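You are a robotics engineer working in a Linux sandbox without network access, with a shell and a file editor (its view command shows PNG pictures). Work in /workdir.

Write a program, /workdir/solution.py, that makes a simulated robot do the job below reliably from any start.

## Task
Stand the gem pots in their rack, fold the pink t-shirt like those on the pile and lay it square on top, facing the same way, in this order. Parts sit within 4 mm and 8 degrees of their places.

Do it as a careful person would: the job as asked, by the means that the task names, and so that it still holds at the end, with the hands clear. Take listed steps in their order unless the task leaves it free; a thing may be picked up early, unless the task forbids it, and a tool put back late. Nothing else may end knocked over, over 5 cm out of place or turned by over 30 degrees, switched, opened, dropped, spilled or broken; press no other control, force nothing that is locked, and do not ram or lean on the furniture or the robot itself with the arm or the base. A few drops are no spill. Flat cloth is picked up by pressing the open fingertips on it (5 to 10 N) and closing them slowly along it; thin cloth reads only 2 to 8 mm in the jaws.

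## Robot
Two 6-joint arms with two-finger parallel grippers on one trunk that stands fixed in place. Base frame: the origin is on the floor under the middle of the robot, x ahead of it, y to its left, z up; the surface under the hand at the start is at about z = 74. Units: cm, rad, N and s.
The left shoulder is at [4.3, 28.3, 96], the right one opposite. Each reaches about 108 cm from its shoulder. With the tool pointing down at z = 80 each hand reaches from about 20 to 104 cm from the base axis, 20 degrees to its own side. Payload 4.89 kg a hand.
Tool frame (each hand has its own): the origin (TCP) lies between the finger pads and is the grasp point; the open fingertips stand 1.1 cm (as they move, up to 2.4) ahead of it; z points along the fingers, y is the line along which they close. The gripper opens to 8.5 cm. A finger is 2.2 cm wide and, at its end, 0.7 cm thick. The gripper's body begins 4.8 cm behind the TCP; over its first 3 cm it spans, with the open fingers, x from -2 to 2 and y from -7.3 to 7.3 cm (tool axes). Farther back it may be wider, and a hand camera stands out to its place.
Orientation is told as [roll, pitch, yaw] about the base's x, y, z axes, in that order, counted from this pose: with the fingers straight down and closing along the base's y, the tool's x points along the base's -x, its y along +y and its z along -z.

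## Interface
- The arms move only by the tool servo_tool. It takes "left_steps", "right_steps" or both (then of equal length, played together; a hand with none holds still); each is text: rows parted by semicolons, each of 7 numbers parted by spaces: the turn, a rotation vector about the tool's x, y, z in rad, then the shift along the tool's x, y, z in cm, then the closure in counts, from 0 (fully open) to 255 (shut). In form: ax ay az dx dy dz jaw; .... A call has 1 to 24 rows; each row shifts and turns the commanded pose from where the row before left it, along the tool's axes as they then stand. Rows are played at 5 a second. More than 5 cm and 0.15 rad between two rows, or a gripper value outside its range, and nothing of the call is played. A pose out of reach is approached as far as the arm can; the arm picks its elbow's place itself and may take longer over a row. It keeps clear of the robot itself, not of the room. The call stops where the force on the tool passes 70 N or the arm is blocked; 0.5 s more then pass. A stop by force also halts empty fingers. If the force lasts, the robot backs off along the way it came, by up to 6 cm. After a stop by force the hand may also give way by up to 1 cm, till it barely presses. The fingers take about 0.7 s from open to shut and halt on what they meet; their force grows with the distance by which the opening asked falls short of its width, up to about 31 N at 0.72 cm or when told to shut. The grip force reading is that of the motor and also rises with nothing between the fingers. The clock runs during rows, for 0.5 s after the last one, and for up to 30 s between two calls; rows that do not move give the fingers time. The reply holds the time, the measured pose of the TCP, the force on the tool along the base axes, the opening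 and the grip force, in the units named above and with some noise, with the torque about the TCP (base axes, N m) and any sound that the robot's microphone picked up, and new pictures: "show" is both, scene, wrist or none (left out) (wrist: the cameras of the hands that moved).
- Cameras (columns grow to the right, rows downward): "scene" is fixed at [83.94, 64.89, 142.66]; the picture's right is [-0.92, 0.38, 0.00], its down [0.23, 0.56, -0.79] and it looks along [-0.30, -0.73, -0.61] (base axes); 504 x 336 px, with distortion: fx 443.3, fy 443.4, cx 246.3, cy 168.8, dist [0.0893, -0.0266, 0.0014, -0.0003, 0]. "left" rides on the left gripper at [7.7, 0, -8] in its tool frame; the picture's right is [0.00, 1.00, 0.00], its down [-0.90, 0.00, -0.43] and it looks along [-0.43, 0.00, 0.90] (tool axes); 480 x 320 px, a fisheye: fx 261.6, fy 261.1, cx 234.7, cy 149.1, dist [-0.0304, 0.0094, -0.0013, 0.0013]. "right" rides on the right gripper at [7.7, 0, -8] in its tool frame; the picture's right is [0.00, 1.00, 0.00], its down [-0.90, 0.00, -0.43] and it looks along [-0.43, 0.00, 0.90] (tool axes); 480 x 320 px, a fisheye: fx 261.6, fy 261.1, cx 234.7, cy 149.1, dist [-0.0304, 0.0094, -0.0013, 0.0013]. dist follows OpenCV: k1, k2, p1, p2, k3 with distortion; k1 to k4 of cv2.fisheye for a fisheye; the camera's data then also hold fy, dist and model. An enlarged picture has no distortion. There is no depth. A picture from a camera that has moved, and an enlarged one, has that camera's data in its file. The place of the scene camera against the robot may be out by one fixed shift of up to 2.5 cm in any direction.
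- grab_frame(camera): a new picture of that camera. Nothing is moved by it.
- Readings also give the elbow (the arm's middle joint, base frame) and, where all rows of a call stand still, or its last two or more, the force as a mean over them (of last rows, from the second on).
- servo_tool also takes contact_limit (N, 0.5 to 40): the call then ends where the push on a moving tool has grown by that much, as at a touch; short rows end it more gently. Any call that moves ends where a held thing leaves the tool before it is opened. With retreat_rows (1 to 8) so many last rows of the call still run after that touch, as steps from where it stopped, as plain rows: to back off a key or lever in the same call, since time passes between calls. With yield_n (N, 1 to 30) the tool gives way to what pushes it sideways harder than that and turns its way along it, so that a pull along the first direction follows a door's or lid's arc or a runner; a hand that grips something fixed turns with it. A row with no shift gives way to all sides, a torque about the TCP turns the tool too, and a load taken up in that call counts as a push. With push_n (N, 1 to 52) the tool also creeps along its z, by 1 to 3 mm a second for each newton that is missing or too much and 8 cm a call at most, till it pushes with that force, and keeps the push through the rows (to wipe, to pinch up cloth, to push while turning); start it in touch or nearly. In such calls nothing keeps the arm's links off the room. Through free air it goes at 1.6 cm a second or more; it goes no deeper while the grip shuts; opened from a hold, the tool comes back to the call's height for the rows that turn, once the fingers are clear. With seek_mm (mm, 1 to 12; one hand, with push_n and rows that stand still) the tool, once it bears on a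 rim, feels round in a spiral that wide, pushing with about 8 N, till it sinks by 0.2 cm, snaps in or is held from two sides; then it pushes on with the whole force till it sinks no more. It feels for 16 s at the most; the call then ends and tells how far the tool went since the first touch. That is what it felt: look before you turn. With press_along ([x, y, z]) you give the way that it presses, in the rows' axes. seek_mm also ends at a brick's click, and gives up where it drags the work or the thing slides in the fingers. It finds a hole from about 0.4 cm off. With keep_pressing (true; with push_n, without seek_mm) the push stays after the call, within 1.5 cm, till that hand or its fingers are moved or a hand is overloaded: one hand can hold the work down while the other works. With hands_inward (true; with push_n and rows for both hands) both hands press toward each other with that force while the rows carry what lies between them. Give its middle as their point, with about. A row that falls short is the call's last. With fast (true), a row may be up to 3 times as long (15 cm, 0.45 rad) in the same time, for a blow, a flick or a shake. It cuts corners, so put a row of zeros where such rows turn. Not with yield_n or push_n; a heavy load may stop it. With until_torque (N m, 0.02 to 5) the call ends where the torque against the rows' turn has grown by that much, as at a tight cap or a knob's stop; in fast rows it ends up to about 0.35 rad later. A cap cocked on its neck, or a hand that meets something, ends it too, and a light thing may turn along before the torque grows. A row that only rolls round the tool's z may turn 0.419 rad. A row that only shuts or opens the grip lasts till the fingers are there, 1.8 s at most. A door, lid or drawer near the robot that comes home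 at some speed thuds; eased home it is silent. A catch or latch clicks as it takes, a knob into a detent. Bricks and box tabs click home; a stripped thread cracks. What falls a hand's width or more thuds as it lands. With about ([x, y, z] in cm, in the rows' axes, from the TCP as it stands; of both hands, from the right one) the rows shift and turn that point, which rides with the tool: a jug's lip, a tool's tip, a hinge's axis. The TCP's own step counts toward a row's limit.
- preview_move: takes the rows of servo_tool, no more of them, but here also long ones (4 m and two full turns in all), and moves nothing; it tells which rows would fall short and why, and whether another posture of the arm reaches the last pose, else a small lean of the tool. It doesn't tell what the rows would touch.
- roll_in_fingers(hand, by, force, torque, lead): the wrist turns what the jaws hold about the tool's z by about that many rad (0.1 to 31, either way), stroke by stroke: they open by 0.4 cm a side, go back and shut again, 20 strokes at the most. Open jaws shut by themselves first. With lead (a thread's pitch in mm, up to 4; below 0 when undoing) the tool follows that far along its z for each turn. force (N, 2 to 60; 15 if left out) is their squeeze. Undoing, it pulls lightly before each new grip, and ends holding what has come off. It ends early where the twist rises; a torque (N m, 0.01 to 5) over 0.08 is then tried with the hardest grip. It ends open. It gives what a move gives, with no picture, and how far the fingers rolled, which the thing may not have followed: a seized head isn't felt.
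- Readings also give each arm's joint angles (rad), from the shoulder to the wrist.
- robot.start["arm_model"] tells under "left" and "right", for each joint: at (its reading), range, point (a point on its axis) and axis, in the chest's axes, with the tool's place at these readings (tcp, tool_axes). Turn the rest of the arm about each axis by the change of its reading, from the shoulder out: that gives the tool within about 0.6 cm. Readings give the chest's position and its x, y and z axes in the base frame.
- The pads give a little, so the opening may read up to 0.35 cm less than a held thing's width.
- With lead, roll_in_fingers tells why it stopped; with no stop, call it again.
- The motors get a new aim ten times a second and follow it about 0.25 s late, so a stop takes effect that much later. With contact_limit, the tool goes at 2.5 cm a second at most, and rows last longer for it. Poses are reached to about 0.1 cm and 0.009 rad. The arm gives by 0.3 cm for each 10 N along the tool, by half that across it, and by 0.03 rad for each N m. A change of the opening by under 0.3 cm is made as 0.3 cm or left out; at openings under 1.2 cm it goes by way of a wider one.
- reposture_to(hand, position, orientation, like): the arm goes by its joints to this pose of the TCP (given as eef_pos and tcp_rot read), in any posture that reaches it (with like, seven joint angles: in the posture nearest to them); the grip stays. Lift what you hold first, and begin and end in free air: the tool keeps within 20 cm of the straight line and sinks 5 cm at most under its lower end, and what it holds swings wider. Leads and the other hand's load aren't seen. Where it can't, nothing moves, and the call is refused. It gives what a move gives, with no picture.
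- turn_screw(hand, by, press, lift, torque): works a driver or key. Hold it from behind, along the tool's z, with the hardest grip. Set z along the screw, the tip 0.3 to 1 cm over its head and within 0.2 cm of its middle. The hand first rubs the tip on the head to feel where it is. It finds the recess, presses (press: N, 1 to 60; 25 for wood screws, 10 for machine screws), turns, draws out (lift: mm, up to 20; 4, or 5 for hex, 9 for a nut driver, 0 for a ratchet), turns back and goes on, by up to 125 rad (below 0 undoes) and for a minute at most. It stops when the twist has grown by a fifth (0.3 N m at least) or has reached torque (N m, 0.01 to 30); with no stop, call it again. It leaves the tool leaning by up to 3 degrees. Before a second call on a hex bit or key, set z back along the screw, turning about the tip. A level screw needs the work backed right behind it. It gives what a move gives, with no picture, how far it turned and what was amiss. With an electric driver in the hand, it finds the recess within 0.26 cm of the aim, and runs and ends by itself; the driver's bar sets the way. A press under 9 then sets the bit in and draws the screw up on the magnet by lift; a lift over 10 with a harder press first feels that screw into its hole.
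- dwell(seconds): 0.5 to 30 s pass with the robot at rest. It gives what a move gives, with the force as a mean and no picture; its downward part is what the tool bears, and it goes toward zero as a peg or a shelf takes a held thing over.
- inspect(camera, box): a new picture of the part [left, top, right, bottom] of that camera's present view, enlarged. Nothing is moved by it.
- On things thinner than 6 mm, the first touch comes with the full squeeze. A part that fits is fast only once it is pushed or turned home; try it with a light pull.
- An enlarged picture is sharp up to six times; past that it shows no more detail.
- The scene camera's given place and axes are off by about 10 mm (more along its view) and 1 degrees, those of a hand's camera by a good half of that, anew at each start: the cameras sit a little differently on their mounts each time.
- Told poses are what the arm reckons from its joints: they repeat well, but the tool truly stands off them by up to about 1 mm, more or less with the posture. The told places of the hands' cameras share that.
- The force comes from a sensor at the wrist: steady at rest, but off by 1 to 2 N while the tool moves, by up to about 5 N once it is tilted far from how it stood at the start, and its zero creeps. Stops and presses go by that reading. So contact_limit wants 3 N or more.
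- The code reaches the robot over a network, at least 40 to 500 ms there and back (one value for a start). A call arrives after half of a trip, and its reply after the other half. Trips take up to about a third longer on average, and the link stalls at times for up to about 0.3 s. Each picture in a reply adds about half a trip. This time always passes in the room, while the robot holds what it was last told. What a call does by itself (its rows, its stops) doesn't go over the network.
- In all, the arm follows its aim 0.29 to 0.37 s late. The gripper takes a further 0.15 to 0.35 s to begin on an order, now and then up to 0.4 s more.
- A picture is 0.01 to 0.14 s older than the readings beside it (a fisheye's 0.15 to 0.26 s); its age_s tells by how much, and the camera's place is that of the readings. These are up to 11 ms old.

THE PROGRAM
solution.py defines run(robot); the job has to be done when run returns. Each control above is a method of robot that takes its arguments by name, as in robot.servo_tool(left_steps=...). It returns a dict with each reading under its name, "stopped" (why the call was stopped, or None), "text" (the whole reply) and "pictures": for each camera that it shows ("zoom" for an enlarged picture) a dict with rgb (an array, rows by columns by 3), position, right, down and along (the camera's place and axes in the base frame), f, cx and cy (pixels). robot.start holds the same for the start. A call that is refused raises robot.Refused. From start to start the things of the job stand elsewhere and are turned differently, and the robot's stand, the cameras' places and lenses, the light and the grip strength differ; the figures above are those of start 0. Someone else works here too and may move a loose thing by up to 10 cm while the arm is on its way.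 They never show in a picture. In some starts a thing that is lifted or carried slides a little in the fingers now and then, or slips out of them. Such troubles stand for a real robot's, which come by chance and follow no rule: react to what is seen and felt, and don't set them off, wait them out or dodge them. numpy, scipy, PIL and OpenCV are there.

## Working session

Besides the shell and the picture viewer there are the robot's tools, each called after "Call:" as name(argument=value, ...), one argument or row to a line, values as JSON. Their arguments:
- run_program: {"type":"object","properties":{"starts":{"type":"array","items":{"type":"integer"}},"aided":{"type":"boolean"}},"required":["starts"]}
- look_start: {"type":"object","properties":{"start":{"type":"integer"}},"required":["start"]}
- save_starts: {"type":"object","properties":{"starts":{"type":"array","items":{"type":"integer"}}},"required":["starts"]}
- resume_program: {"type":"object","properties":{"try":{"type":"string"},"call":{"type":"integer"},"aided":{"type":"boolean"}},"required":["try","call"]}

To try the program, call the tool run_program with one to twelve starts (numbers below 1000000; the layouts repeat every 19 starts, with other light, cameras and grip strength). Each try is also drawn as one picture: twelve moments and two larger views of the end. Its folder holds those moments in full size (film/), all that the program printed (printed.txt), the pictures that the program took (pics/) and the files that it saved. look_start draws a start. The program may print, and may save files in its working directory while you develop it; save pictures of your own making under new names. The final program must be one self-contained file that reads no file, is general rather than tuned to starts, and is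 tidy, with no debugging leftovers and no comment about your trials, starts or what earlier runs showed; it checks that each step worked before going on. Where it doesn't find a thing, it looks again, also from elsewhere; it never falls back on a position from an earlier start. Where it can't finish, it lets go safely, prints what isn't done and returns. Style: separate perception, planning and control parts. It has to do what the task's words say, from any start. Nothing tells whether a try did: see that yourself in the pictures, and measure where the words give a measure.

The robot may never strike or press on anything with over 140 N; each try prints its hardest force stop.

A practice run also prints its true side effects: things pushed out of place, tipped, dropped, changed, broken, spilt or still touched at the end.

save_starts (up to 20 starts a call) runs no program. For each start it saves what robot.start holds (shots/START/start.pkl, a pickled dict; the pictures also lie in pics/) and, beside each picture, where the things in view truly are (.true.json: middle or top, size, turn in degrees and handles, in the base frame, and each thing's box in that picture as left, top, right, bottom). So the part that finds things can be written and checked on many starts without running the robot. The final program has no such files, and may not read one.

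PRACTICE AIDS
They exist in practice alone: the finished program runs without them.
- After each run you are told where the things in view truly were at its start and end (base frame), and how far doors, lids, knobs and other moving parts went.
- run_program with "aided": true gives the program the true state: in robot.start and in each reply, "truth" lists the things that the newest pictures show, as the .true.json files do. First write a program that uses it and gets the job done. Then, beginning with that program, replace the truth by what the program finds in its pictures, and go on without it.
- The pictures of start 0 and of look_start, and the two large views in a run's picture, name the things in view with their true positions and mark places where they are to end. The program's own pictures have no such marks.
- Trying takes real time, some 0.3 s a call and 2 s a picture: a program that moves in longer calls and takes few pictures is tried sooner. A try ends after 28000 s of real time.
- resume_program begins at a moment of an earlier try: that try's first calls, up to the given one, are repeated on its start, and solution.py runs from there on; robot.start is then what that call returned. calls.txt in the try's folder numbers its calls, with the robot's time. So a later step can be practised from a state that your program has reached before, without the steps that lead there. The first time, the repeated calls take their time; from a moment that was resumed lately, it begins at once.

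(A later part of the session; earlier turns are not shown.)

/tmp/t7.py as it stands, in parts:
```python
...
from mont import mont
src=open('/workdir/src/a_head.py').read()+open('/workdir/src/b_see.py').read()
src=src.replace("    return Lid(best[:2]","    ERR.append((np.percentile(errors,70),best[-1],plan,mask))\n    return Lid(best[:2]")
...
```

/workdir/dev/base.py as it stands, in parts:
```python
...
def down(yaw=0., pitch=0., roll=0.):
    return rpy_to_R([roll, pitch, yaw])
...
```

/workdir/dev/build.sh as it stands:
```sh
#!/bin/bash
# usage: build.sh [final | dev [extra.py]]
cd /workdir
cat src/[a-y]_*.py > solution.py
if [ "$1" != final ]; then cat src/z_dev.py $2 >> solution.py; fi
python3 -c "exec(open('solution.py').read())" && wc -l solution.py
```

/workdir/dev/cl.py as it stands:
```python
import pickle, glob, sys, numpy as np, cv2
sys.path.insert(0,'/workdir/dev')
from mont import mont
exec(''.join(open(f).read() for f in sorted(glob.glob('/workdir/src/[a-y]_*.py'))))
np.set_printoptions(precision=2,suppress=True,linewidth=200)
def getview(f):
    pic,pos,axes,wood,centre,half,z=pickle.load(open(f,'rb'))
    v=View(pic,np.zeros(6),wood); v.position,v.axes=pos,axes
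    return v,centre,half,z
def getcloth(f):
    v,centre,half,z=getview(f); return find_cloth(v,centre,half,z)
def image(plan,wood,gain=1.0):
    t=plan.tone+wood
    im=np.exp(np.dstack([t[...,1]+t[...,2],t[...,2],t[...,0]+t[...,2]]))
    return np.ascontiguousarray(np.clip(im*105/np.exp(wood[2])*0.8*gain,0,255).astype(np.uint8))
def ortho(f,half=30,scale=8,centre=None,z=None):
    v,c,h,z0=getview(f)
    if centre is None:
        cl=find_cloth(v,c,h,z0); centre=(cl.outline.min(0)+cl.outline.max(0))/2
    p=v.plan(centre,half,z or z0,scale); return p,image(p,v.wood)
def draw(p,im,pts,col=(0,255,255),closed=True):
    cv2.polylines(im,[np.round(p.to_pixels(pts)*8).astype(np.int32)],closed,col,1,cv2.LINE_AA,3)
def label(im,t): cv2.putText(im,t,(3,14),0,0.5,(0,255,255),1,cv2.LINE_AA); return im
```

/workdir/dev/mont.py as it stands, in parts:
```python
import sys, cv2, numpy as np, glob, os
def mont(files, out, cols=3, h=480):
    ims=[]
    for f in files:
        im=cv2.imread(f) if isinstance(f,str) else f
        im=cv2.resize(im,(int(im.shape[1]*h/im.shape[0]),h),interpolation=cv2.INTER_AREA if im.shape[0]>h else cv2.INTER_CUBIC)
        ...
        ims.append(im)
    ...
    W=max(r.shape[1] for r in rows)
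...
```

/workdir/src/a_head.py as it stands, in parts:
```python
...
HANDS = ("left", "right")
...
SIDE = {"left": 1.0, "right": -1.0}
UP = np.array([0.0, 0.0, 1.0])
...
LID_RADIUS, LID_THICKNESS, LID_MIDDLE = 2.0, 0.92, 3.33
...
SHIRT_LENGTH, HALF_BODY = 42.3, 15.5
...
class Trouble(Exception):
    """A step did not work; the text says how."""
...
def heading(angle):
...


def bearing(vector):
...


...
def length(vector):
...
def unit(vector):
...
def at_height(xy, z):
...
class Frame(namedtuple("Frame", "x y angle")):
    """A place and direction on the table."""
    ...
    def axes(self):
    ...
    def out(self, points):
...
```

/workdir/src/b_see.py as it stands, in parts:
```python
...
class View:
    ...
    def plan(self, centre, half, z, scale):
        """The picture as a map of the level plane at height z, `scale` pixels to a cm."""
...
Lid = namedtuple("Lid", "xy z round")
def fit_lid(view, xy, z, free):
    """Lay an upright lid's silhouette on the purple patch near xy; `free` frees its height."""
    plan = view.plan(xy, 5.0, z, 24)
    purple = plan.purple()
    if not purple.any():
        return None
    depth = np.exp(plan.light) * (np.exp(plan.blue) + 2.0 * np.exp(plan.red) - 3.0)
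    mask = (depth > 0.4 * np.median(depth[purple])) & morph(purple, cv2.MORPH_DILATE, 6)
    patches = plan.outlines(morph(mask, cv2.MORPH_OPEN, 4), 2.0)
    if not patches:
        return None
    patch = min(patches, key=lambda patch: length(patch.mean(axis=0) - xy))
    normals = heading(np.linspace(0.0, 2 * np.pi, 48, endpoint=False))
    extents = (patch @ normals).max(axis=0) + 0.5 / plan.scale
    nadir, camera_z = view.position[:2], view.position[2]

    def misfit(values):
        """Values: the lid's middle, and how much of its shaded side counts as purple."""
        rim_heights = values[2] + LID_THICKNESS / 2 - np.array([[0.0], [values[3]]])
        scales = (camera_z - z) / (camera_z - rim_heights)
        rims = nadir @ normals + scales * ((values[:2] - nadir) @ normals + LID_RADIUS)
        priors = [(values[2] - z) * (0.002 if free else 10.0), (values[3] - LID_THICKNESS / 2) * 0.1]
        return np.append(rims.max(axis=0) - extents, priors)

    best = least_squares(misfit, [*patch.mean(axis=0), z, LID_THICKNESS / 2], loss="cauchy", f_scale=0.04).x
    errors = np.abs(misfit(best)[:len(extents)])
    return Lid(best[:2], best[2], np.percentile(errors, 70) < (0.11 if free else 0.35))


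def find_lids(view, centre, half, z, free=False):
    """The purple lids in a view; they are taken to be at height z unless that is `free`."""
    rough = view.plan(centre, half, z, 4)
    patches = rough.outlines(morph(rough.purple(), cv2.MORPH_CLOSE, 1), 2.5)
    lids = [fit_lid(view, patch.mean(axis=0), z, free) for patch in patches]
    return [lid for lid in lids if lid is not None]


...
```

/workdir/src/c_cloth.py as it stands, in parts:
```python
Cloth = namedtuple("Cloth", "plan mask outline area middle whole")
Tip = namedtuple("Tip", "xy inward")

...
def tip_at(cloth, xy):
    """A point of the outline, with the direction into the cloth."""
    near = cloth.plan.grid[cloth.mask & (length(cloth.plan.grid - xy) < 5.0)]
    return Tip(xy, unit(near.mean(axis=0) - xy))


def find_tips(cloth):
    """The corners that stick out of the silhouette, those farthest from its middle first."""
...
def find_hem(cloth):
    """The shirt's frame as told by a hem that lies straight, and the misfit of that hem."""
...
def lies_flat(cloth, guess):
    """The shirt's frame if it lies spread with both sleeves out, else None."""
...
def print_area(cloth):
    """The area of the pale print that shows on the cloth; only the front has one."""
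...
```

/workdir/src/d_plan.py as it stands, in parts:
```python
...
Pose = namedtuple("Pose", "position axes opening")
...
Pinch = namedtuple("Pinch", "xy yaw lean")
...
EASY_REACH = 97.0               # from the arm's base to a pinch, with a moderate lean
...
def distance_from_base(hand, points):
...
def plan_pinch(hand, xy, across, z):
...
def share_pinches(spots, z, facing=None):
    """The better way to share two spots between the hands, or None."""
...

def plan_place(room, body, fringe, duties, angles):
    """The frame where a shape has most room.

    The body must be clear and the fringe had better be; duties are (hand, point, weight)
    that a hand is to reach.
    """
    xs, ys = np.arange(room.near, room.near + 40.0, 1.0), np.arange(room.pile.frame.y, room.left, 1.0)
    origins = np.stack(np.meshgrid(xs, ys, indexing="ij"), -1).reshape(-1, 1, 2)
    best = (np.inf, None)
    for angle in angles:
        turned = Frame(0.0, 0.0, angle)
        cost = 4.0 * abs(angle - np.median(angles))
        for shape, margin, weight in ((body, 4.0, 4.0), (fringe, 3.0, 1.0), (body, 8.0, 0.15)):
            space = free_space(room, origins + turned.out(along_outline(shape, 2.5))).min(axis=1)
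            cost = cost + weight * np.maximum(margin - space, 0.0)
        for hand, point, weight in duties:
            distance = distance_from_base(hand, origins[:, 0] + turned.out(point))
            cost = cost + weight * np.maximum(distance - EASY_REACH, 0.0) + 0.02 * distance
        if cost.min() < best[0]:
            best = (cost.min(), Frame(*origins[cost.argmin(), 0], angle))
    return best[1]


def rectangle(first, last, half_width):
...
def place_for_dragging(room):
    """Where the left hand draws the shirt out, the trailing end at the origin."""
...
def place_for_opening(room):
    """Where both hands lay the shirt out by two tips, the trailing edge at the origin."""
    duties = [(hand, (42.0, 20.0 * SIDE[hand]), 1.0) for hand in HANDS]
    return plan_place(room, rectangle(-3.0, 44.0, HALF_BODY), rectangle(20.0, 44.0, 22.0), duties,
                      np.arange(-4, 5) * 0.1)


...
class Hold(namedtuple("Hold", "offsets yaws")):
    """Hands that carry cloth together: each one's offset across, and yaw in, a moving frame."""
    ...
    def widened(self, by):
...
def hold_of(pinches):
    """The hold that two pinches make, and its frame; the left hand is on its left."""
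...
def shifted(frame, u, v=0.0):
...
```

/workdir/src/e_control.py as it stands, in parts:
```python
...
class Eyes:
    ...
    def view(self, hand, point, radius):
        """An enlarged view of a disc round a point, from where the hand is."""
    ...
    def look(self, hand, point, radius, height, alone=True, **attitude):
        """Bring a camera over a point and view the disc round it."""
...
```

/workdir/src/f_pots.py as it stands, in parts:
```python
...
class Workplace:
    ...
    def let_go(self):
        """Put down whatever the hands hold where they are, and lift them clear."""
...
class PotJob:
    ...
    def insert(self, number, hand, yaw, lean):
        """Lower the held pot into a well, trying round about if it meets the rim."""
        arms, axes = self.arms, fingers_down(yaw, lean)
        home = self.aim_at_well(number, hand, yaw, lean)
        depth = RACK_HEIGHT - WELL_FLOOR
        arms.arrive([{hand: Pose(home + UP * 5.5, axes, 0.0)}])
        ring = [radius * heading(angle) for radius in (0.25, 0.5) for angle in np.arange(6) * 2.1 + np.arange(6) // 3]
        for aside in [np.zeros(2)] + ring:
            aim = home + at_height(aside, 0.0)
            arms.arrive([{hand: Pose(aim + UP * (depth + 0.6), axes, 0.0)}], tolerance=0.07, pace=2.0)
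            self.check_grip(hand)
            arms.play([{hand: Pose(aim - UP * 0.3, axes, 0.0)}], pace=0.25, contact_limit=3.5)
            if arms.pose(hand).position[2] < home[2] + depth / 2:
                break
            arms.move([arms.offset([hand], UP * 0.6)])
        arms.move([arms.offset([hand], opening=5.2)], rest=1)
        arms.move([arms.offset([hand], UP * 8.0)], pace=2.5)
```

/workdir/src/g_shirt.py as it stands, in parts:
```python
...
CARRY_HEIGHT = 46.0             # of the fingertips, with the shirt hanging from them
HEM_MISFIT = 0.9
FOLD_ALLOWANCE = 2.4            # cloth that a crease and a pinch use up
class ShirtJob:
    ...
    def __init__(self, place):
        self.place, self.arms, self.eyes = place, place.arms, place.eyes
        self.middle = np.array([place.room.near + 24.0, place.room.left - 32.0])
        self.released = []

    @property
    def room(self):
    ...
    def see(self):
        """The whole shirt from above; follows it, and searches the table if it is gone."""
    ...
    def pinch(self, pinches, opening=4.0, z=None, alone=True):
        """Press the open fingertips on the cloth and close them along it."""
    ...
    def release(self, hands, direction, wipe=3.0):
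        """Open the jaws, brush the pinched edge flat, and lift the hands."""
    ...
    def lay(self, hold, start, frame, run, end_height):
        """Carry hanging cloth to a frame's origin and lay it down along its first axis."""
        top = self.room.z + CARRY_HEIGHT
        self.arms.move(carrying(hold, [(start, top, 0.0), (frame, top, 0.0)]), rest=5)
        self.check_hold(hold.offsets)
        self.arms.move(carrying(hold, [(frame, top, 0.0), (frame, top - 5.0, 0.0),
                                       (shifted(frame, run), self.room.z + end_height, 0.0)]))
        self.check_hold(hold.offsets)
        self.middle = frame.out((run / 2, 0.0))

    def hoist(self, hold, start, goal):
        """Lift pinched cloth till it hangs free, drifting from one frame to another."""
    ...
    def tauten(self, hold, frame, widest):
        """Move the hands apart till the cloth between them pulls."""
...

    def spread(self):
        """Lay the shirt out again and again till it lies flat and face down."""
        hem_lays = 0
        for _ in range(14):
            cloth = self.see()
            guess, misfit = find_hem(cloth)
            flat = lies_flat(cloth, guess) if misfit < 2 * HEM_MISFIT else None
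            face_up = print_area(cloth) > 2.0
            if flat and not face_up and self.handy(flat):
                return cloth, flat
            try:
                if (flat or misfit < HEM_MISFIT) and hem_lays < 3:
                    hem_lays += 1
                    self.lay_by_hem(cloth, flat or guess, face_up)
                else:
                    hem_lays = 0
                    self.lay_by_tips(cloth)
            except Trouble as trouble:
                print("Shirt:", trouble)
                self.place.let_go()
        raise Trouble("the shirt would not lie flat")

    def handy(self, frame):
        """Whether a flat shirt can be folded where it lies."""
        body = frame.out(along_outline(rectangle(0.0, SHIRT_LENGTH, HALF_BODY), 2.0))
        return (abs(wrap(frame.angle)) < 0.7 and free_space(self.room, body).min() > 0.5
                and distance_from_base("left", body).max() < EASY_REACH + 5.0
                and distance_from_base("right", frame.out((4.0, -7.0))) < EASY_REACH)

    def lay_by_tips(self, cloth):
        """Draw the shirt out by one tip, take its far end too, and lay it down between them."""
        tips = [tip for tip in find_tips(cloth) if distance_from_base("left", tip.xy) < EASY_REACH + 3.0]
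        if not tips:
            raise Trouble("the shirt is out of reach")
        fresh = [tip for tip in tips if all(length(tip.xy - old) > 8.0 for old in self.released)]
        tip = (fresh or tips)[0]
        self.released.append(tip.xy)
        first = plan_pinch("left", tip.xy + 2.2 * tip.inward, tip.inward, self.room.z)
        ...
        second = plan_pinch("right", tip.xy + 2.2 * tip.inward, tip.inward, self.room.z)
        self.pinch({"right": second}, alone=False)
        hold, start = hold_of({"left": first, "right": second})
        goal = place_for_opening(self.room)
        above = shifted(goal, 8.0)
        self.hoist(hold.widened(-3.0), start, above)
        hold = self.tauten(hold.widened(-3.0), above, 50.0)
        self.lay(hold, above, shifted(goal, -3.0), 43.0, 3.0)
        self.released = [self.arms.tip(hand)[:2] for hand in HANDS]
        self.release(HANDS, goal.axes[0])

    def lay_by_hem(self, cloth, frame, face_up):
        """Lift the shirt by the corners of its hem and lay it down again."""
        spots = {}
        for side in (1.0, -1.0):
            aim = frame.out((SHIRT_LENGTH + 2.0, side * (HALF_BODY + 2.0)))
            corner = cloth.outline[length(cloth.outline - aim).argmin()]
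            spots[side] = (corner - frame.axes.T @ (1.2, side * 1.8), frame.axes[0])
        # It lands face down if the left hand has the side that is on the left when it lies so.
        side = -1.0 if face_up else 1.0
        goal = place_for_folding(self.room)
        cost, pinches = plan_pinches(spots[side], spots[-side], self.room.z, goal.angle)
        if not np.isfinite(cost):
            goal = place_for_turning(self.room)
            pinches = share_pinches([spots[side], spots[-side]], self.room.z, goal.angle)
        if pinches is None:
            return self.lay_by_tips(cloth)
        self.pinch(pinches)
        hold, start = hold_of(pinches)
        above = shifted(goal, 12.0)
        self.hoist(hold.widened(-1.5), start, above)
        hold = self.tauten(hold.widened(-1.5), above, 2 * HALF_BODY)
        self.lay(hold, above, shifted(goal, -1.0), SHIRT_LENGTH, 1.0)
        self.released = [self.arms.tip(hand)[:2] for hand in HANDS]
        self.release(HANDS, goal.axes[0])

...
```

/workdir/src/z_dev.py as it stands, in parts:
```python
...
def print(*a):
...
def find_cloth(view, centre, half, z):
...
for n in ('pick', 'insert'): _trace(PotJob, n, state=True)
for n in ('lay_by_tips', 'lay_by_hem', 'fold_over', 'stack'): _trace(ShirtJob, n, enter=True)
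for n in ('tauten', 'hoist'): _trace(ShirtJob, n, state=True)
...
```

```bash
cd /workdir; python3 - <<'EOF'
p='src/b_see.py'; s=open(p).read()
old=s[s.index('    def misfit(values):\n        """Values: the lid'):s.index("def find_lids")]
new='''    # Seen steeply, the lid's shaded side is too narrow and dark to count in full.
    slant = length(patch.mean(axis=0) - nadir) / (camera_z - z)
    rim_heights = LID_THICKNESS * np.array([[0.5], [0.5 - min(slant / 0.65, 1.0)]])

    def misfit(values):
        scales = (camera_z - z) / (camera_z - values[2] - rim_heights)
        rims = nadir @ normals + scales * ((values[:2] - nadir) @ normals + LID_RADIUS)
        return np.append(rims.max(axis=0) - extents, (values[2] - z) * (0.002 if free else 10.0))

    best = least_squares(misfit, [*patch.mean(axis=0), z], loss="cauchy", f_scale=0.04).x
    errors = np.abs(misfit(best)[:-1])
    return Lid(best[:2], best[2], np.percentile(errors, 70) < (0.12 if free else 0.35))


'''
s=s.replace("camera_z = view.position[:2], view.position[2]\n\n"+old,"camera_z = view.position[:2], view.position[2]\n"+new)
open(p,'w').write(s)
EOF
sed -n '/^def fit_lid/,/^def find_lids/p' src/b_see.py | tail -22 | head -8
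sed -i 's/^for name,code in .*/for name,code in (("old",src),):/; s/    errors = np.abs(misfit(best)\[:-1\])\\n","    errors = np.abs(misfit(best)\[:48\])/    errors = np.abs(misfit(best)[:-1])\\n","    errors = np.abs(misfit(best)[:-1])/' /tmp/t6.py; python3 /tmp/t6.py | cut -c1-150; python3 /tmp/t7.py | sed -E 's/ t[0-9.]+ \[[^]]*\]//g'
```

```text
    patches = plan.outlines(morph(mask, cv2.MORPH_OPEN, 4), 2.0)
    if not patches:
        return None
    patch = min(patches, key=lambda patch: length(patch.mean(axis=0) - xy))
    normals = heading(np.linspace(0.0, 2 * np.pi, 48, endpoint=False))
    extents = (patch @ normals).max(axis=0) + 0.5 / plan.scale
    nadir, camera_z = view.position[:2], view.position[2]
    # Seen steeply, the lid's shaded side is too narrow and dark to count in full.
old
  016_start1 dz -0.30 [-0.   -0.15 -0.02] [77.63 77.48 77.61] [-6.83  0.01  6.75 -0.03  0.07  0.  ] [-0.11 -0.16]
  016_start4 dz -0.12 [-0.1  -0.08  0.04] [77.71 77.72 77.85] [-6.84  0.02  6.88  0.14 -0.02  0.17] [0.39 0.6 ]
  016_start7 dz 0.59 [ 0.07  0.03 -0.18] [78.59 78.55 78.34] [-6.61  0.05  0.21  0.05  6.97 -0.09] [2.76 4.07]
  016_start9 dz -0.10 [ 0.23  0.11 -0.29] [78.05 77.93 77.54] [-6.53 -0.02  0.23 -0.07  6.91 -0.08] [-0.99  3.06]
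  016_start12 dz 0.05 [-0.26  0.04  0.09] [77.73 78.02 78.08] [ 6.95 -0.16 -0.   -0.05 -6.88  0.01] [-5.89  4.1 ]
  016_start14 dz -0.72 [-0.07  0.03  0.09] [77.14 77.24 77.3 ] [ 6.91 -0.04 -6.77 -0.05  0.08 -0.02] [0.06 3.12]
016_start1  | z84.85 e0.024 | z84.81 e0.026 | z84.76 e0.026
016_start2  | z85.83 e0.043 | z85.67 e0.036 | z85.76 e0.050
016_start3  | z84.57 e0.020 | z84.66 e0.032 | z84.74 e0.040
016_start4  | z85.14 e0.018 | z85.12 e0.021
016_start5  | z85.35 e0.018 | z85.45 e0.024 | z85.32 e0.019
016_start6  | z85.55 e0.034 | z85.47 e0.026 | z85.39 e0.029
016_start7  | z85.74 e0.040 | z85.93 e0.039 | z85.80 e0.048
016_start8  | z85.17 e0.025 | z85.24 e0.027 | z85.15 e0.028
016_start9  | z85.45 e0.031 | z85.10 e0.028 | z85.04 e0.029
016_start11  | z84.78 e0.030 | z84.76 e0.030 | z84.87 e0.032
016_start12  | z85.12 e0.039 | z85.20 e0.043 | z85.13 e0.088
016_start14  | z84.57 e0.029 | z85.05 e0.029 | z84.62 e0.035
```

```bash
cd /workdir; python3 - <<'EOF'
p='src/f_pots.py'; s=open(p).read()
s=s.replace("Pose(aim - UP * 0.3, axes, 0.0)}], pace=0.25","Pose(aim - UP * 0.6, axes, 0.0)}], pace=0.25")
open(p,'w').write(s)

p='src/c_cloth.py'; s=open(p).read()
s=s.replace('Tip = namedtuple("Tip", "xy inward")','Tip = namedtuple("Tip", "xy inward bulk")')
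s=s.replace('''    """A point of the outline, with the direction into the cloth."""
    near = cloth.plan.grid[cloth.mask & (length(cloth.plan.grid - xy) < 5.0)]
    return Tip(xy, unit(near.mean(axis=0) - xy))
''','''    """A point of the outline, with the direction into the cloth and the area of cloth near it."""
    offsets = cloth.plan.grid[cloth.mask] - xy
    return Tip(xy, unit(offsets[length(offsets) < 5.0].mean(axis=0)),
               np.sum(length(offsets) < 8.0) / cloth.plan.scale ** 2)
''')
open(p,'w').write(s)

p='src/d_plan.py'; s=open(p).read()
s=s.replace('''def plan_place(room''','''def bite(tip, depth):
    """The spot where a tip of the cloth is pinched."""
    return tip.xy + depth * tip.inward, tip.inward


def first_tip(tips, middle, tried, goal):
    """Of the untried tips that stick out farthest, the one nearest to where it is to go."""
    tips = [tip for tip in tips if distance_from_base("left", tip.xy) < EASY_REACH + 3.0]
    tips = [tip for tip in tips if all(length(tip.xy - old) > 8.0 for old in tried)] or tips
    if not tips:
        raise Trouble("the shirt is out of reach")
    farthest = max(length(tip.xy - middle) for tip in tips)
    return min((tip for tip in tips if length(tip.xy - middle) > farthest - 1.5),
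               key=lambda tip: length(tip.xy - goal))


def neighbouring_tips(tips, released):
    """The tip that hung lowest in the last lay, and one a shirt's width from it; or None."""
    across = heading(bearing(released[1] - released[0]) + np.pi / 2)
    lowest = max(tips, key=lambda tip: abs((tip.xy - released[0]) @ across))
    partners = [tip for tip in tips if 25.0 < length(tip.xy - lowest.xy) < 36.0]
    untouched = [tip for tip in partners if length(np.array(released) - tip.xy).min() > 10.0]
    return [lowest, min(untouched or partners, key=lambda tip: tip.bulk)] if partners else None


def plan_place(room''')
s=s.replace('''    duties = [(hand, (42.0, 20.0 * SIDE[hand]), 1.0) for hand in HANDS]
    return plan_place(room, rectangle(-3.0, 44.0, HALF_BODY), rectangle(20.0, 44.0, 22.0), duties,''','''    duties = [(hand, (36.0, 20.0 * SIDE[hand]), 1.0) for hand in HANDS]
    return plan_place(room, rectangle(0.0, 40.0, HALF_BODY), rectangle(20.0, 40.0, 22.0), duties,''')
open(p,'w').write(s)

p='src/g_shirt.py'; s=open(p).read()
s=s.replace("HEM_MISFIT = 0.9","HEM_MISFIT = 0.65")
s=s.replace("[(frame, top, 0.0), (frame, top - 5.0, 0.0),\n","[(frame, top, 0.0), (frame, self.room.z + min(run, 41.0), 0.0),\n")
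s=s.replace("        self.released = []\n","        self.tried, self.released = [], []\n")
i=s.index("    def spread(self):"); j=s.index("    def handy(")
s=s[:i]+'''    def spread(self):
        """Lay the shirt out again and again till it lies flat and face down."""
        lays = []
        for _ in range(14):
            cloth = self.see()
            guess, misfit = find_hem(cloth)
            flat = lies_flat(cloth, guess) if misfit < 2 * HEM_MISFIT else None
            face_up = print_area(cloth) > 2.0
            if flat and not face_up and self.handy(flat):
                return cloth, flat
            released, self.released = self.released, []
            try:
                if ((flat or misfit < HEM_MISFIT) and lays[-3:] != ["hem"] * 3
                        and self.lay_by_hem(cloth, flat or guess, face_up)):
                    lays.append("hem")
                elif released and lays[-2:] != ["corners"] * 2 and self.lay_by_corners(cloth, released):
                    lays.append("corners")
                else:
                    lays.append("ends")
                    self.lay_by_ends(cloth)
            except Trouble as trouble:
                print("Shirt:", trouble)
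                self.place.let_go()
        raise Trouble("the shirt would not lie flat")

'''+s[j:]
i=s.index("    def lay_by_tips("); j=s.index("    def lay_by_hem(")
s=s[:i]+'''    def lay_by_ends(self, cloth):
        """Draw the shirt out by one tip, take its far end too, and lay it down between them."""
        run = place_for_dragging(self.room)
        tip = first_tip(find_tips(cloth), cloth.middle, self.tried, run.origin)
        first = plan_pinch("left", *bite(tip, 2.2), self.room.z)
        self.pinch({"left": first})
        self.tried = [run.out((44.0, 0.0))]
        hold = Hold({"left": 0.0}, {"left": -np.pi / 2})
        self.hoist(hold, Frame(*first.xy, first.yaw + np.pi / 2), run)
        self.lay(hold, run, run, 44.0, 3.0)
        first = Pinch(run.out((44.0, 0.0)), run.angle - np.pi / 2, 0.0)

        z = self.room.z + 0.6
        view = self.eyes.look("right", at_height(run.out((6.0, 0.0)), z), 22.0, 38.0, alone=False)
        trail = find_cloth(view, run.out((10.0, 0.0)), 30.0, z)
        if trail is None:
            raise Trouble("the shirt did not follow the hand")
        tip = tip_at(trail, trail.outline[length(trail.outline - first.xy).argmax()])
        second = plan_pinch("right", *bite(tip, 1.3), self.room.z)
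        self.pinch({"right": second}, opening=3.4, alone=False)
        self.open_out({"left": first, "right": second})

    def lay_by_corners(self, cloth, released):
        """Lay the shirt down by two neighbouring corners, if the last lay has shown such."""
        tips = neighbouring_tips(find_tips(cloth), released)
        pinches = tips and share_pinches([bite(tip, 2.0) for tip in tips], self.room.z, 0.0)
        if pinches:
            self.pinch(pinches)
            self.open_out(pinches)
        return bool(pinches)

    def open_out(self, pinches):
        """Stretch the shirt between the hands and lay it down away from the robot."""
        hold, start = hold_of(pinches)
        goal = place_for_opening(self.room)
        above = shifted(goal, 8.0)
        self.hoist(hold.widened(-3.0), start, above)
        hold = self.tauten(hold.widened(-3.0), above, 50.0)
        self.lay(hold, above, goal, 36.0, 3.0)
        self.tried = self.released = [self.arms.tip(hand)[:2] for hand in HANDS]
        self.release(HANDS, goal.axes[0])

'''+s[j:]
s=s.replace('''        """Lift the shirt by the corners of its hem and lay it down again."""''','''        """Lift the shirt by the corners of its hem, if the hands can, and lay it down again."""''')
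s=s.replace("            return self.lay_by_tips(cloth)\n","            return False\n")
s=s.replace('''        self.released = [self.arms.tip(hand)[:2] for hand in HANDS]
        self.release(HANDS, goal.axes[0])

    # Folding.''','''        self.tried = self.released = [self.arms.tip(hand)[:2] for hand in HANDS]
        self.release(HANDS, goal.axes[0])
        return True

    # Folding.''')
open(p,'w').write(s)
p='src/z_dev.py'; s=open(p).read()
s=s.replace("('lay_by_tips', 'lay_by_hem',","('lay_by_ends', 'lay_by_corners', 'lay_by_hem',")
open(p,'w').write(s)
EOF
cat > /tmp/t9.py <<'EOF'
exec(open('/workdir/dev/cl.py').read())
for s in (1,2,3,4,5,6,7,8,9,11,12,14):
    c=getcloth(f'/workdir/runs/016_start{s}/c01.pkl')
    t=first_tip(find_tips(c),c.middle,[],np.array([50.,-10.])); print(s,round(np.degrees(bearing(t.xy-c.middle))),end='; ')
print()
for s,rel in ((2,[(86,45),(86,4)]),(3,[(90,26),(92,-13)]),(5,[(89,42),(89,0)]),(7,[(87,40),(87,-4)])):
    c=getcloth(sorted(glob.glob(f'/workdir/runs/016_start{s}/c*.pkl'))[-1])
    t=neighbouring_tips(find_tips(c),[np.array(p,float) for p in rel]); print(s,[x.xy for x in t],share_pinches([bite(x,2.) for x in t],74,0.))
EOF
python3 /tmp/t9.py; dev/build.sh dev
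```

```text
1 -63; 2 -52; 3 -59; 4 -31; 5 -41; 6 -56; 7 -24; 8 -45; 9 -52; 11 -26; 12 -67; 14 -65; 
2 [array([66.43, 23.29]), array([86.21, 46.89])] {'left': Pinch(xy=array([85.56, 44.99]), yaw=np.float64(-0.3265472793694364), lean=np.float64(0.0)), 'right': Pinch(xy=array([68.43, 23.23]), yaw=np.float64(-1.5985218729334068), lean=np.float64(0.0))}
3 [array([69.95,  5.86]), array([95.47,  7.18])] {'left': Pinch(xy=array([71.93,  5.57]), yaw=np.float64(1.4292699295855116), lean=np.float64(0.0)), 'right': Pinch(xy=array([93.68,  8.05]), yaw=np.float64(1.119123617119308), lean=np.float64(0.55))}
5 [array([67.45, 10.5 ]), array([68.85, 41.7 ])] {'left': Pinch(xy=array([70.51, 40.57]), yaw=np.float64(0.9724304412171005), lean=np.float64(0.0)), 'right': Pinch(xy=array([69.36, 11.09]), yaw=np.float64(-1.271679806354334), lean=np.float64(0.0))}
7 [array([64.25,  6.16]), array([65.86, 34.37])] {'left': Pinch(xy=array([67.78, 33.8 ]), yaw=np.float64(-1.8579711028163268), lean=np.float64(0.0)), 'right': Pinch(xy=array([66.16,  6.75]), yaw=np.float64(-1.2687706302160482), lean=np.float64(0.0))}
1582 solution.py
```

```bash
cd /workdir; sed -i 's/if 25.0 < length(tip.xy - lowest.xy) < 36.0/if 27.0 < length(tip.xy - lowest.xy) < 36.0/' src/d_plan.py; dev/build.sh dev
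```

```text
1582 solution.py
```

Call:
run_program(
  starts=[1,2,5,11],
)

```text
start 1: the program ran to its end; ended at 1896 s after 814 calls; force stops 0; side effects: none; picture: runs/017_start1/film.png
truly, at the start (base frame, cm): pot rack middle [71.0, -20.5, 74.8], turned 82.0 degrees; gem pot middle [64.9, 0.6, 75.9], turned 32.0 degrees; gem pot middle [35.1, 0.8, 75.9], turned 138.0 degrees; gem pot middle [43.8, -3.4, 75.9], turned -127.0 degrees; pink t-shirt middle [48.5, 21.6, 76.6], its own corners (two of the hem, then the upper outer ends) [[50.0, 20.5, 74.1], [48.2, 26.9, 74.1], [47.1, 30.9, 74.5], [52.9, 12.7, 74.1]], the middle of its top edge [51.4, 32.7, 74.1], 24% lying open; folded green t-shirt middle [46.2, -27.1, 77.1], turned -90.0 degrees; folded white t-shirt middle [47.2, -26.8, 75.0], turned -92.0 degrees; wide petal ring middle [55.8, -46.7, 75.1], turned -90.0 degrees; wide petal ring middle [40.8, -46.7, 75.1], turned -80.0 degrees; leaf pair middle [57.8, -58.0, 74.6], turned 0.0 degrees
truly, at the end (base frame, cm): pot rack middle [71.0, -20.5, 74.8], turned 82.0 degrees; gem pot middle [72.1, -14.0, 76.5], turned 19.0 degrees; gem pot middle [70.0, -27.2, 76.5], turned 132.0 degrees; gem pot middle [71.0, -20.5, 76.5], turned -133.0 degrees; pink t-shirt middle [56.0, 16.9, 74.9], its own corners (two of the hem, then the upper outer ends) [[52.5, 37.6, 74.8], [75.7, 28.3, 74.9], [65.6, -1.7, 76.7], [36.6, 24.0, 74.1]], the middle of its top edge [46.9, 3.6, 74.2], 71% lying open; wide petal ring middle [40.8, -46.7, 75.1], turned -80.0 degrees; wide petal ring middle [55.8, -46.7, 75.1], turned -90.0 degrees; wide petal ring middle [40.9, -60.6, 75.1], turned -60.0 degrees; folded green t-shirt middle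 [46.2, -27.1, 77.1], turned -90.0 degrees; leaf pair middle [57.8, -58.0, 74.6], turned 0.0 degrees; folded white t-shirt middle [47.2, -26.8, 75.0], turned -92.0 degrees; stamen ring middle [37.8, -71.5, 74.5], turned -90.0 degrees

start 2: the program ran to its end; ended at 380 s after 169 calls; force stops 0; side effects: none; picture: runs/017_start2/film.png
truly, at the start (base frame, cm): pot rack middle [84.9, -14.4, 74.8], turned 65.0 degrees; gem pot middle [50.1, 0.0, 75.9], turned -82.0 degrees; gem pot middle [64.5, 8.8, 75.9], turned 142.0 degrees; gem pot middle [58.1, 0.8, 75.9], turned -136.0 degrees; pink t-shirt middle [64.8, 27.7, 76.6], its own corners (two of the hem, then the upper outer ends) [[66.4, 26.9, 74.1], [63.7, 33.0, 74.1], [61.8, 36.8, 74.5], [70.6, 19.7, 74.1]], the middle of its top edge [65.9, 39.2, 74.1], 24% lying open; folded green t-shirt middle [51.6, -20.3, 77.1], turned -83.0 degrees; folded white t-shirt middle [52.8, -19.4, 75.0], turned -86.0 degrees; wide petal ring middle [45.8, -41.7, 75.1], turned -80.0 degrees; wide petal ring middle [60.8, -41.7, 75.1], turned -90.0 degrees
truly, at the end (base frame, cm): pot rack middle [84.9, -14.4, 74.8], turned 65.0 degrees; gem pot middle [82.1, -20.6, 76.5], turned -105.0 degrees; gem pot middle [87.8, -8.3, 76.5], turned 85.0 degrees; gem pot middle [84.9, -14.5, 76.5], turned -160.0 degrees; pink t-shirt middle [50.5, -20.5, 79.8], its own corners (two of the hem, then the upper outer ends) [[56.4, -17.2, 78.5], [56.5, -25.6, 78.3], [54.6, -15.6, 80.8], [50.1, -14.4, 79.3]], the middle of its top edge [63.0, -17.4, 78.2], 29% lying open; wide petal ring middle [45.8, -41.7, 75.1], turned -80.0 degrees; wide petal ring middle [45.9, -55.6, 75.1], turned -60.0 degrees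; wide petal ring middle [60.8, -41.7, 75.1], turned -90.0 degrees; leaf pair middle [62.8, -53.0, 74.6], turned 0.0 degrees; stamen ring middle [42.8, -66.5, 74.5], turned -90.0 degrees; folded green t-shirt middle [51.7, -20.3, 77.1], turned -83.0 degrees; folded white t-shirt middle [52.8, -19.4, 75.0], turned -86.0 degrees

start 5: the program ran to its end; ended at 415 s after 183 calls; force stops 0; side effects: none; picture: runs/017_start5/film.png
truly, at the start (base frame, cm): pot rack middle [86.4, -13.0, 74.8], turned -61.0 degrees; gem pot middle [45.2, 3.2, 75.9], turned 139.0 degrees; gem pot middle [58.0, -4.5, 75.9], turned 166.0 degrees; gem pot middle [67.2, -4.5, 75.9], turned 102.0 degrees; pink t-shirt middle [69.0, 13.6, 76.6], its own corners (two of the hem, then the upper outer ends) [[70.8, 13.1, 74.1], [66.8, 18.5, 74.1], [64.3, 21.8, 74.5], [76.3, 7.0, 74.1]], the middle of its top edge [67.7, 25.0, 74.1], 24% lying open; folded green t-shirt middle [54.5, -26.7, 77.1], turned -94.0 degrees; folded white t-shirt middle [55.5, -26.8, 75.0], turned -97.0 degrees
truly, at the end (base frame, cm): pot rack middle [86.4, -13.0, 74.8], turned -61.0 degrees; gem pot middle [89.7, -19.0, 76.5], turned -133.0 degrees; gem pot middle [83.1, -7.1, 76.5], turned -163.0 degrees; gem pot middle [86.4, -13.1, 76.5], turned 136.0 degrees; pink t-shirt middle [53.9, -26.6, 80.1], its own corners (two of the hem, then the upper outer ends) [[59.8, -26.5, 78.3], [59.9, -29.4, 78.3], [57.0, -23.7, 81.8], [54.2, -19.1, 79.1]], the middle of its top edge [66.0, -26.6, 78.6], 25% lying open; wide petal ring middle [50.8, -51.7, 75.1], turned -80.0 degrees; folded green t-shirt middle [54.5, -26.7, 77.1], turned -94.0 degrees; wide petal ring middle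 [50.9, -65.6, 75.1], turned -60.0 degrees; wide petal ring middle [65.8, -51.7, 75.1], turned -90.0 degrees; folded white t-shirt middle [55.5, -26.8, 75.0], turned -97.0 degrees; leaf pair middle [67.8, -63.0, 74.6], turned 0.0 degrees; stamen ring middle [47.8, -76.5, 74.5], turned -90.0 degrees
truly, parts that move: light switch rocker turns from -7 (shut) to 7 (open) degrees: 7 at the start, 7 to 7 on the way, 7 at the end

start 11: the program ran to its end; ended at 2067 s after 863 calls; force stops 0; side effects: none; picture: runs/017_start11/film.png
truly, at the start (base frame, cm): pot rack middle [75.7, 9.1, 74.8], turned 92.0 degrees; gem pot middle [44.9, 21.5, 75.9], turned 72.0 degrees; gem pot middle [58.0, 6.6, 75.9], turned 44.0 degrees; gem pot middle [49.0, 12.5, 75.9], turned -60.0 degrees; pink t-shirt middle [61.2, 36.1, 76.6], its own corners (two of the hem, then the upper outer ends) [[63.0, 36.1, 74.1], [57.8, 40.2, 74.1], [54.5, 42.8, 74.5], [70.0, 31.6, 74.1]], the middle of its top edge [56.9, 46.8, 74.1], 24% lying open; folded green t-shirt middle [50.6, -13.2, 77.1], turned -90.0 degrees; folded white t-shirt middle [51.6, -12.9, 75.0], turned -92.0 degrees; wide petal ring middle [60.8, -36.7, 75.1], turned -90.0 degrees; wide petal ring middle [45.8, -36.7, 75.1], turned -80.0 degrees
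truly, at the end (base frame, cm): pot rack middle [75.7, 8.6, 74.8], turned 92.0 degrees; gem pot middle [75.8, 2.0, 76.5], turned 77.0 degrees; gem pot middle [75.6, 8.8, 76.5], turned 44.0 degrees; gem pot middle [75.7, 15.2, 76.5], turned -80.0 degrees; pink t-shirt middle [63.0, 44.3, 74.5], its own corners (two of the hem, then the upper outer ends) [[57.6, 21.3, 74.2], [75.9, 26.5, 75.0], [74.3, 61.7, 75.2], [44.0, 46.4, 74.3]], the middle of its top edge [58.6, 63.1, 74.2], 85% lying open; wide petal ring middle [45.9, -50.6, 75.1], turned -60.0 degrees; wide petal ring middle [45.8, -36.7, 75.1], turned -80.0 degrees; stamen ring middle [42.8, -61.5, 74.5], turned -90.0 degrees; leaf pair middle [62.8, -48.0, 74.6], turned 0.0 degrees; wide petal ring middle [60.8, -36.7, 75.1], turned -90.0 degrees; stem planter middle [61.8, -71.5, 84.7], turned -90.0 degrees; folded green t-shirt middle [50.2, -15.1, 77.1], turned -91.0 degrees
```

```bash
cd /workdir; cat > dev/lg.sh <<'EOF'
#!/bin/bash
# usage: lg.sh run_dir  -> short log of the shirt part
sed -n '/> lay_by/,$p' runs/$1/log.txt | grep -vE "< (press|shut|hoist|place_for)" | sed -E 's/Cloth\(a=([0-9]+) whole=(\w)\w+\)/A\1\2/g; s/ +/ /g' | cut -c1-${2:-170}
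EOF
chmod +x dev/lg.sh; dev/lg.sh 017_start2; echo; dev/lg.sh 017_start5; python3 dev/mont.py 5 360 runs/017_start2/c*.png runs/017_start5/c*.png
```

```text
 134 138 > lay_by_ends ( A358T)
 192 503 < tauten = ({l:21.02 r:-21.02} {l:-0.03 r:0.16}) [51.15, 39.86, 122.44] F[0.0, -2.0, -0.7] o0.43 | [51.14, -2.48, 122.33] F[0.3, 2.4, -0.1] o0.32
 211 569 < find_hem (A1059T) = ((93.35 19.67 3.12) 0.23) 
 211 569 < lies_flat (A1059T (93.35 19.67 3.12)) = None 
 211 569 < print_area (A1059T) = 24.08 
 211 569 > lay_by_hem ( A1059T (93.35 19.67 3.12) True)
 244 718 < tauten = ({l:14.56 r:-14.56} {l:-1.58 r:1.56}) [56.3, 34.46, 122.39] F[-0.1, -1.8, -0.4] o0.32 | [56.11, 5.05, 122.43] F[0.4, 2.5, 0.0] o0.32
 255 769 TEXT 
 256 773 < lay_by_hem = True 
 264 781 < find_hem (A1461T) = ((47.19 19.40 0.03) 0.20) 
 264 781 < lies_flat (A1461T (47.19 19.40 0.03)) = (45.43 19.30 0.03) 
 264 781 < print_area (A1461T) = 0.00 
 264 781 > fold_over ( (45.43 19.30 0.03) -1.00 9.15 ([13.64 20.84] [41.82 13.96]))
 296 859 > fold_over ( (45.43 19.30 0.03) 1.00 8.51 ([14.64 20.98] [41.79 13.16]))
 328 929 > stack ( A769T (45.43 19.30 0.03))
 380 1157 END

 167 174 > lay_by_ends ( A359T)
 224 544 < tauten = ({l:20.40 r:-20.40} {l:-0.06 r:0.36}) [55.79, 42.92, 122.46] F[0.4, -1.7, 0.6] o0.44 | [55.82, 1.57, 122.48] F[-0.2, 1.6, 0.6] o0.37
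 243 610 < find_hem (A1075T) = ((97.71 22.87 3.09) 0.24) 
 243 610 < lies_flat (A1075T (97.71 22.87 3.09)) = None 
 243 610 < print_area (A1075T) = 22.48 
 243 610 > lay_by_hem ( A1075T (97.71 22.87 3.09) True)
 274 733 < tauten = ({l:14.10 r:-14.10} {l:-1.58 r:1.56}) [58.86, 32.71, 122.43] F[0.9, -1.1, 0.3] o0.37 | [58.81, 3.86, 122.35] F[-0.3, 0.8, -0.2] o0.37
 286 786 TEXT 
 288 790 < lay_by_hem = True 
 296 796 < find_hem (A1450T) = ((49.81 17.42 0.03) 0.18) 
 296 796 < lies_flat (A1450T (49.81 17.42 0.03)) = (48.35 16.71 0.04) 
 296 796 < print_area (A1450T) = 0.00 
 296 796 > fold_over ( (48.35 16.71 0.04) -1.00 9.15 ([13.53 21.07] [41.7 14.09]))
 327 863 > fold_over ( (48.35 16.71 0.04) 1.00 8.75 ([14.27 20.52] [41.88 12.77]))
 333 867 TEXT 
 361 942 > stack ( A758T (48.35 16.71 0.04))
 415 1194 END
```

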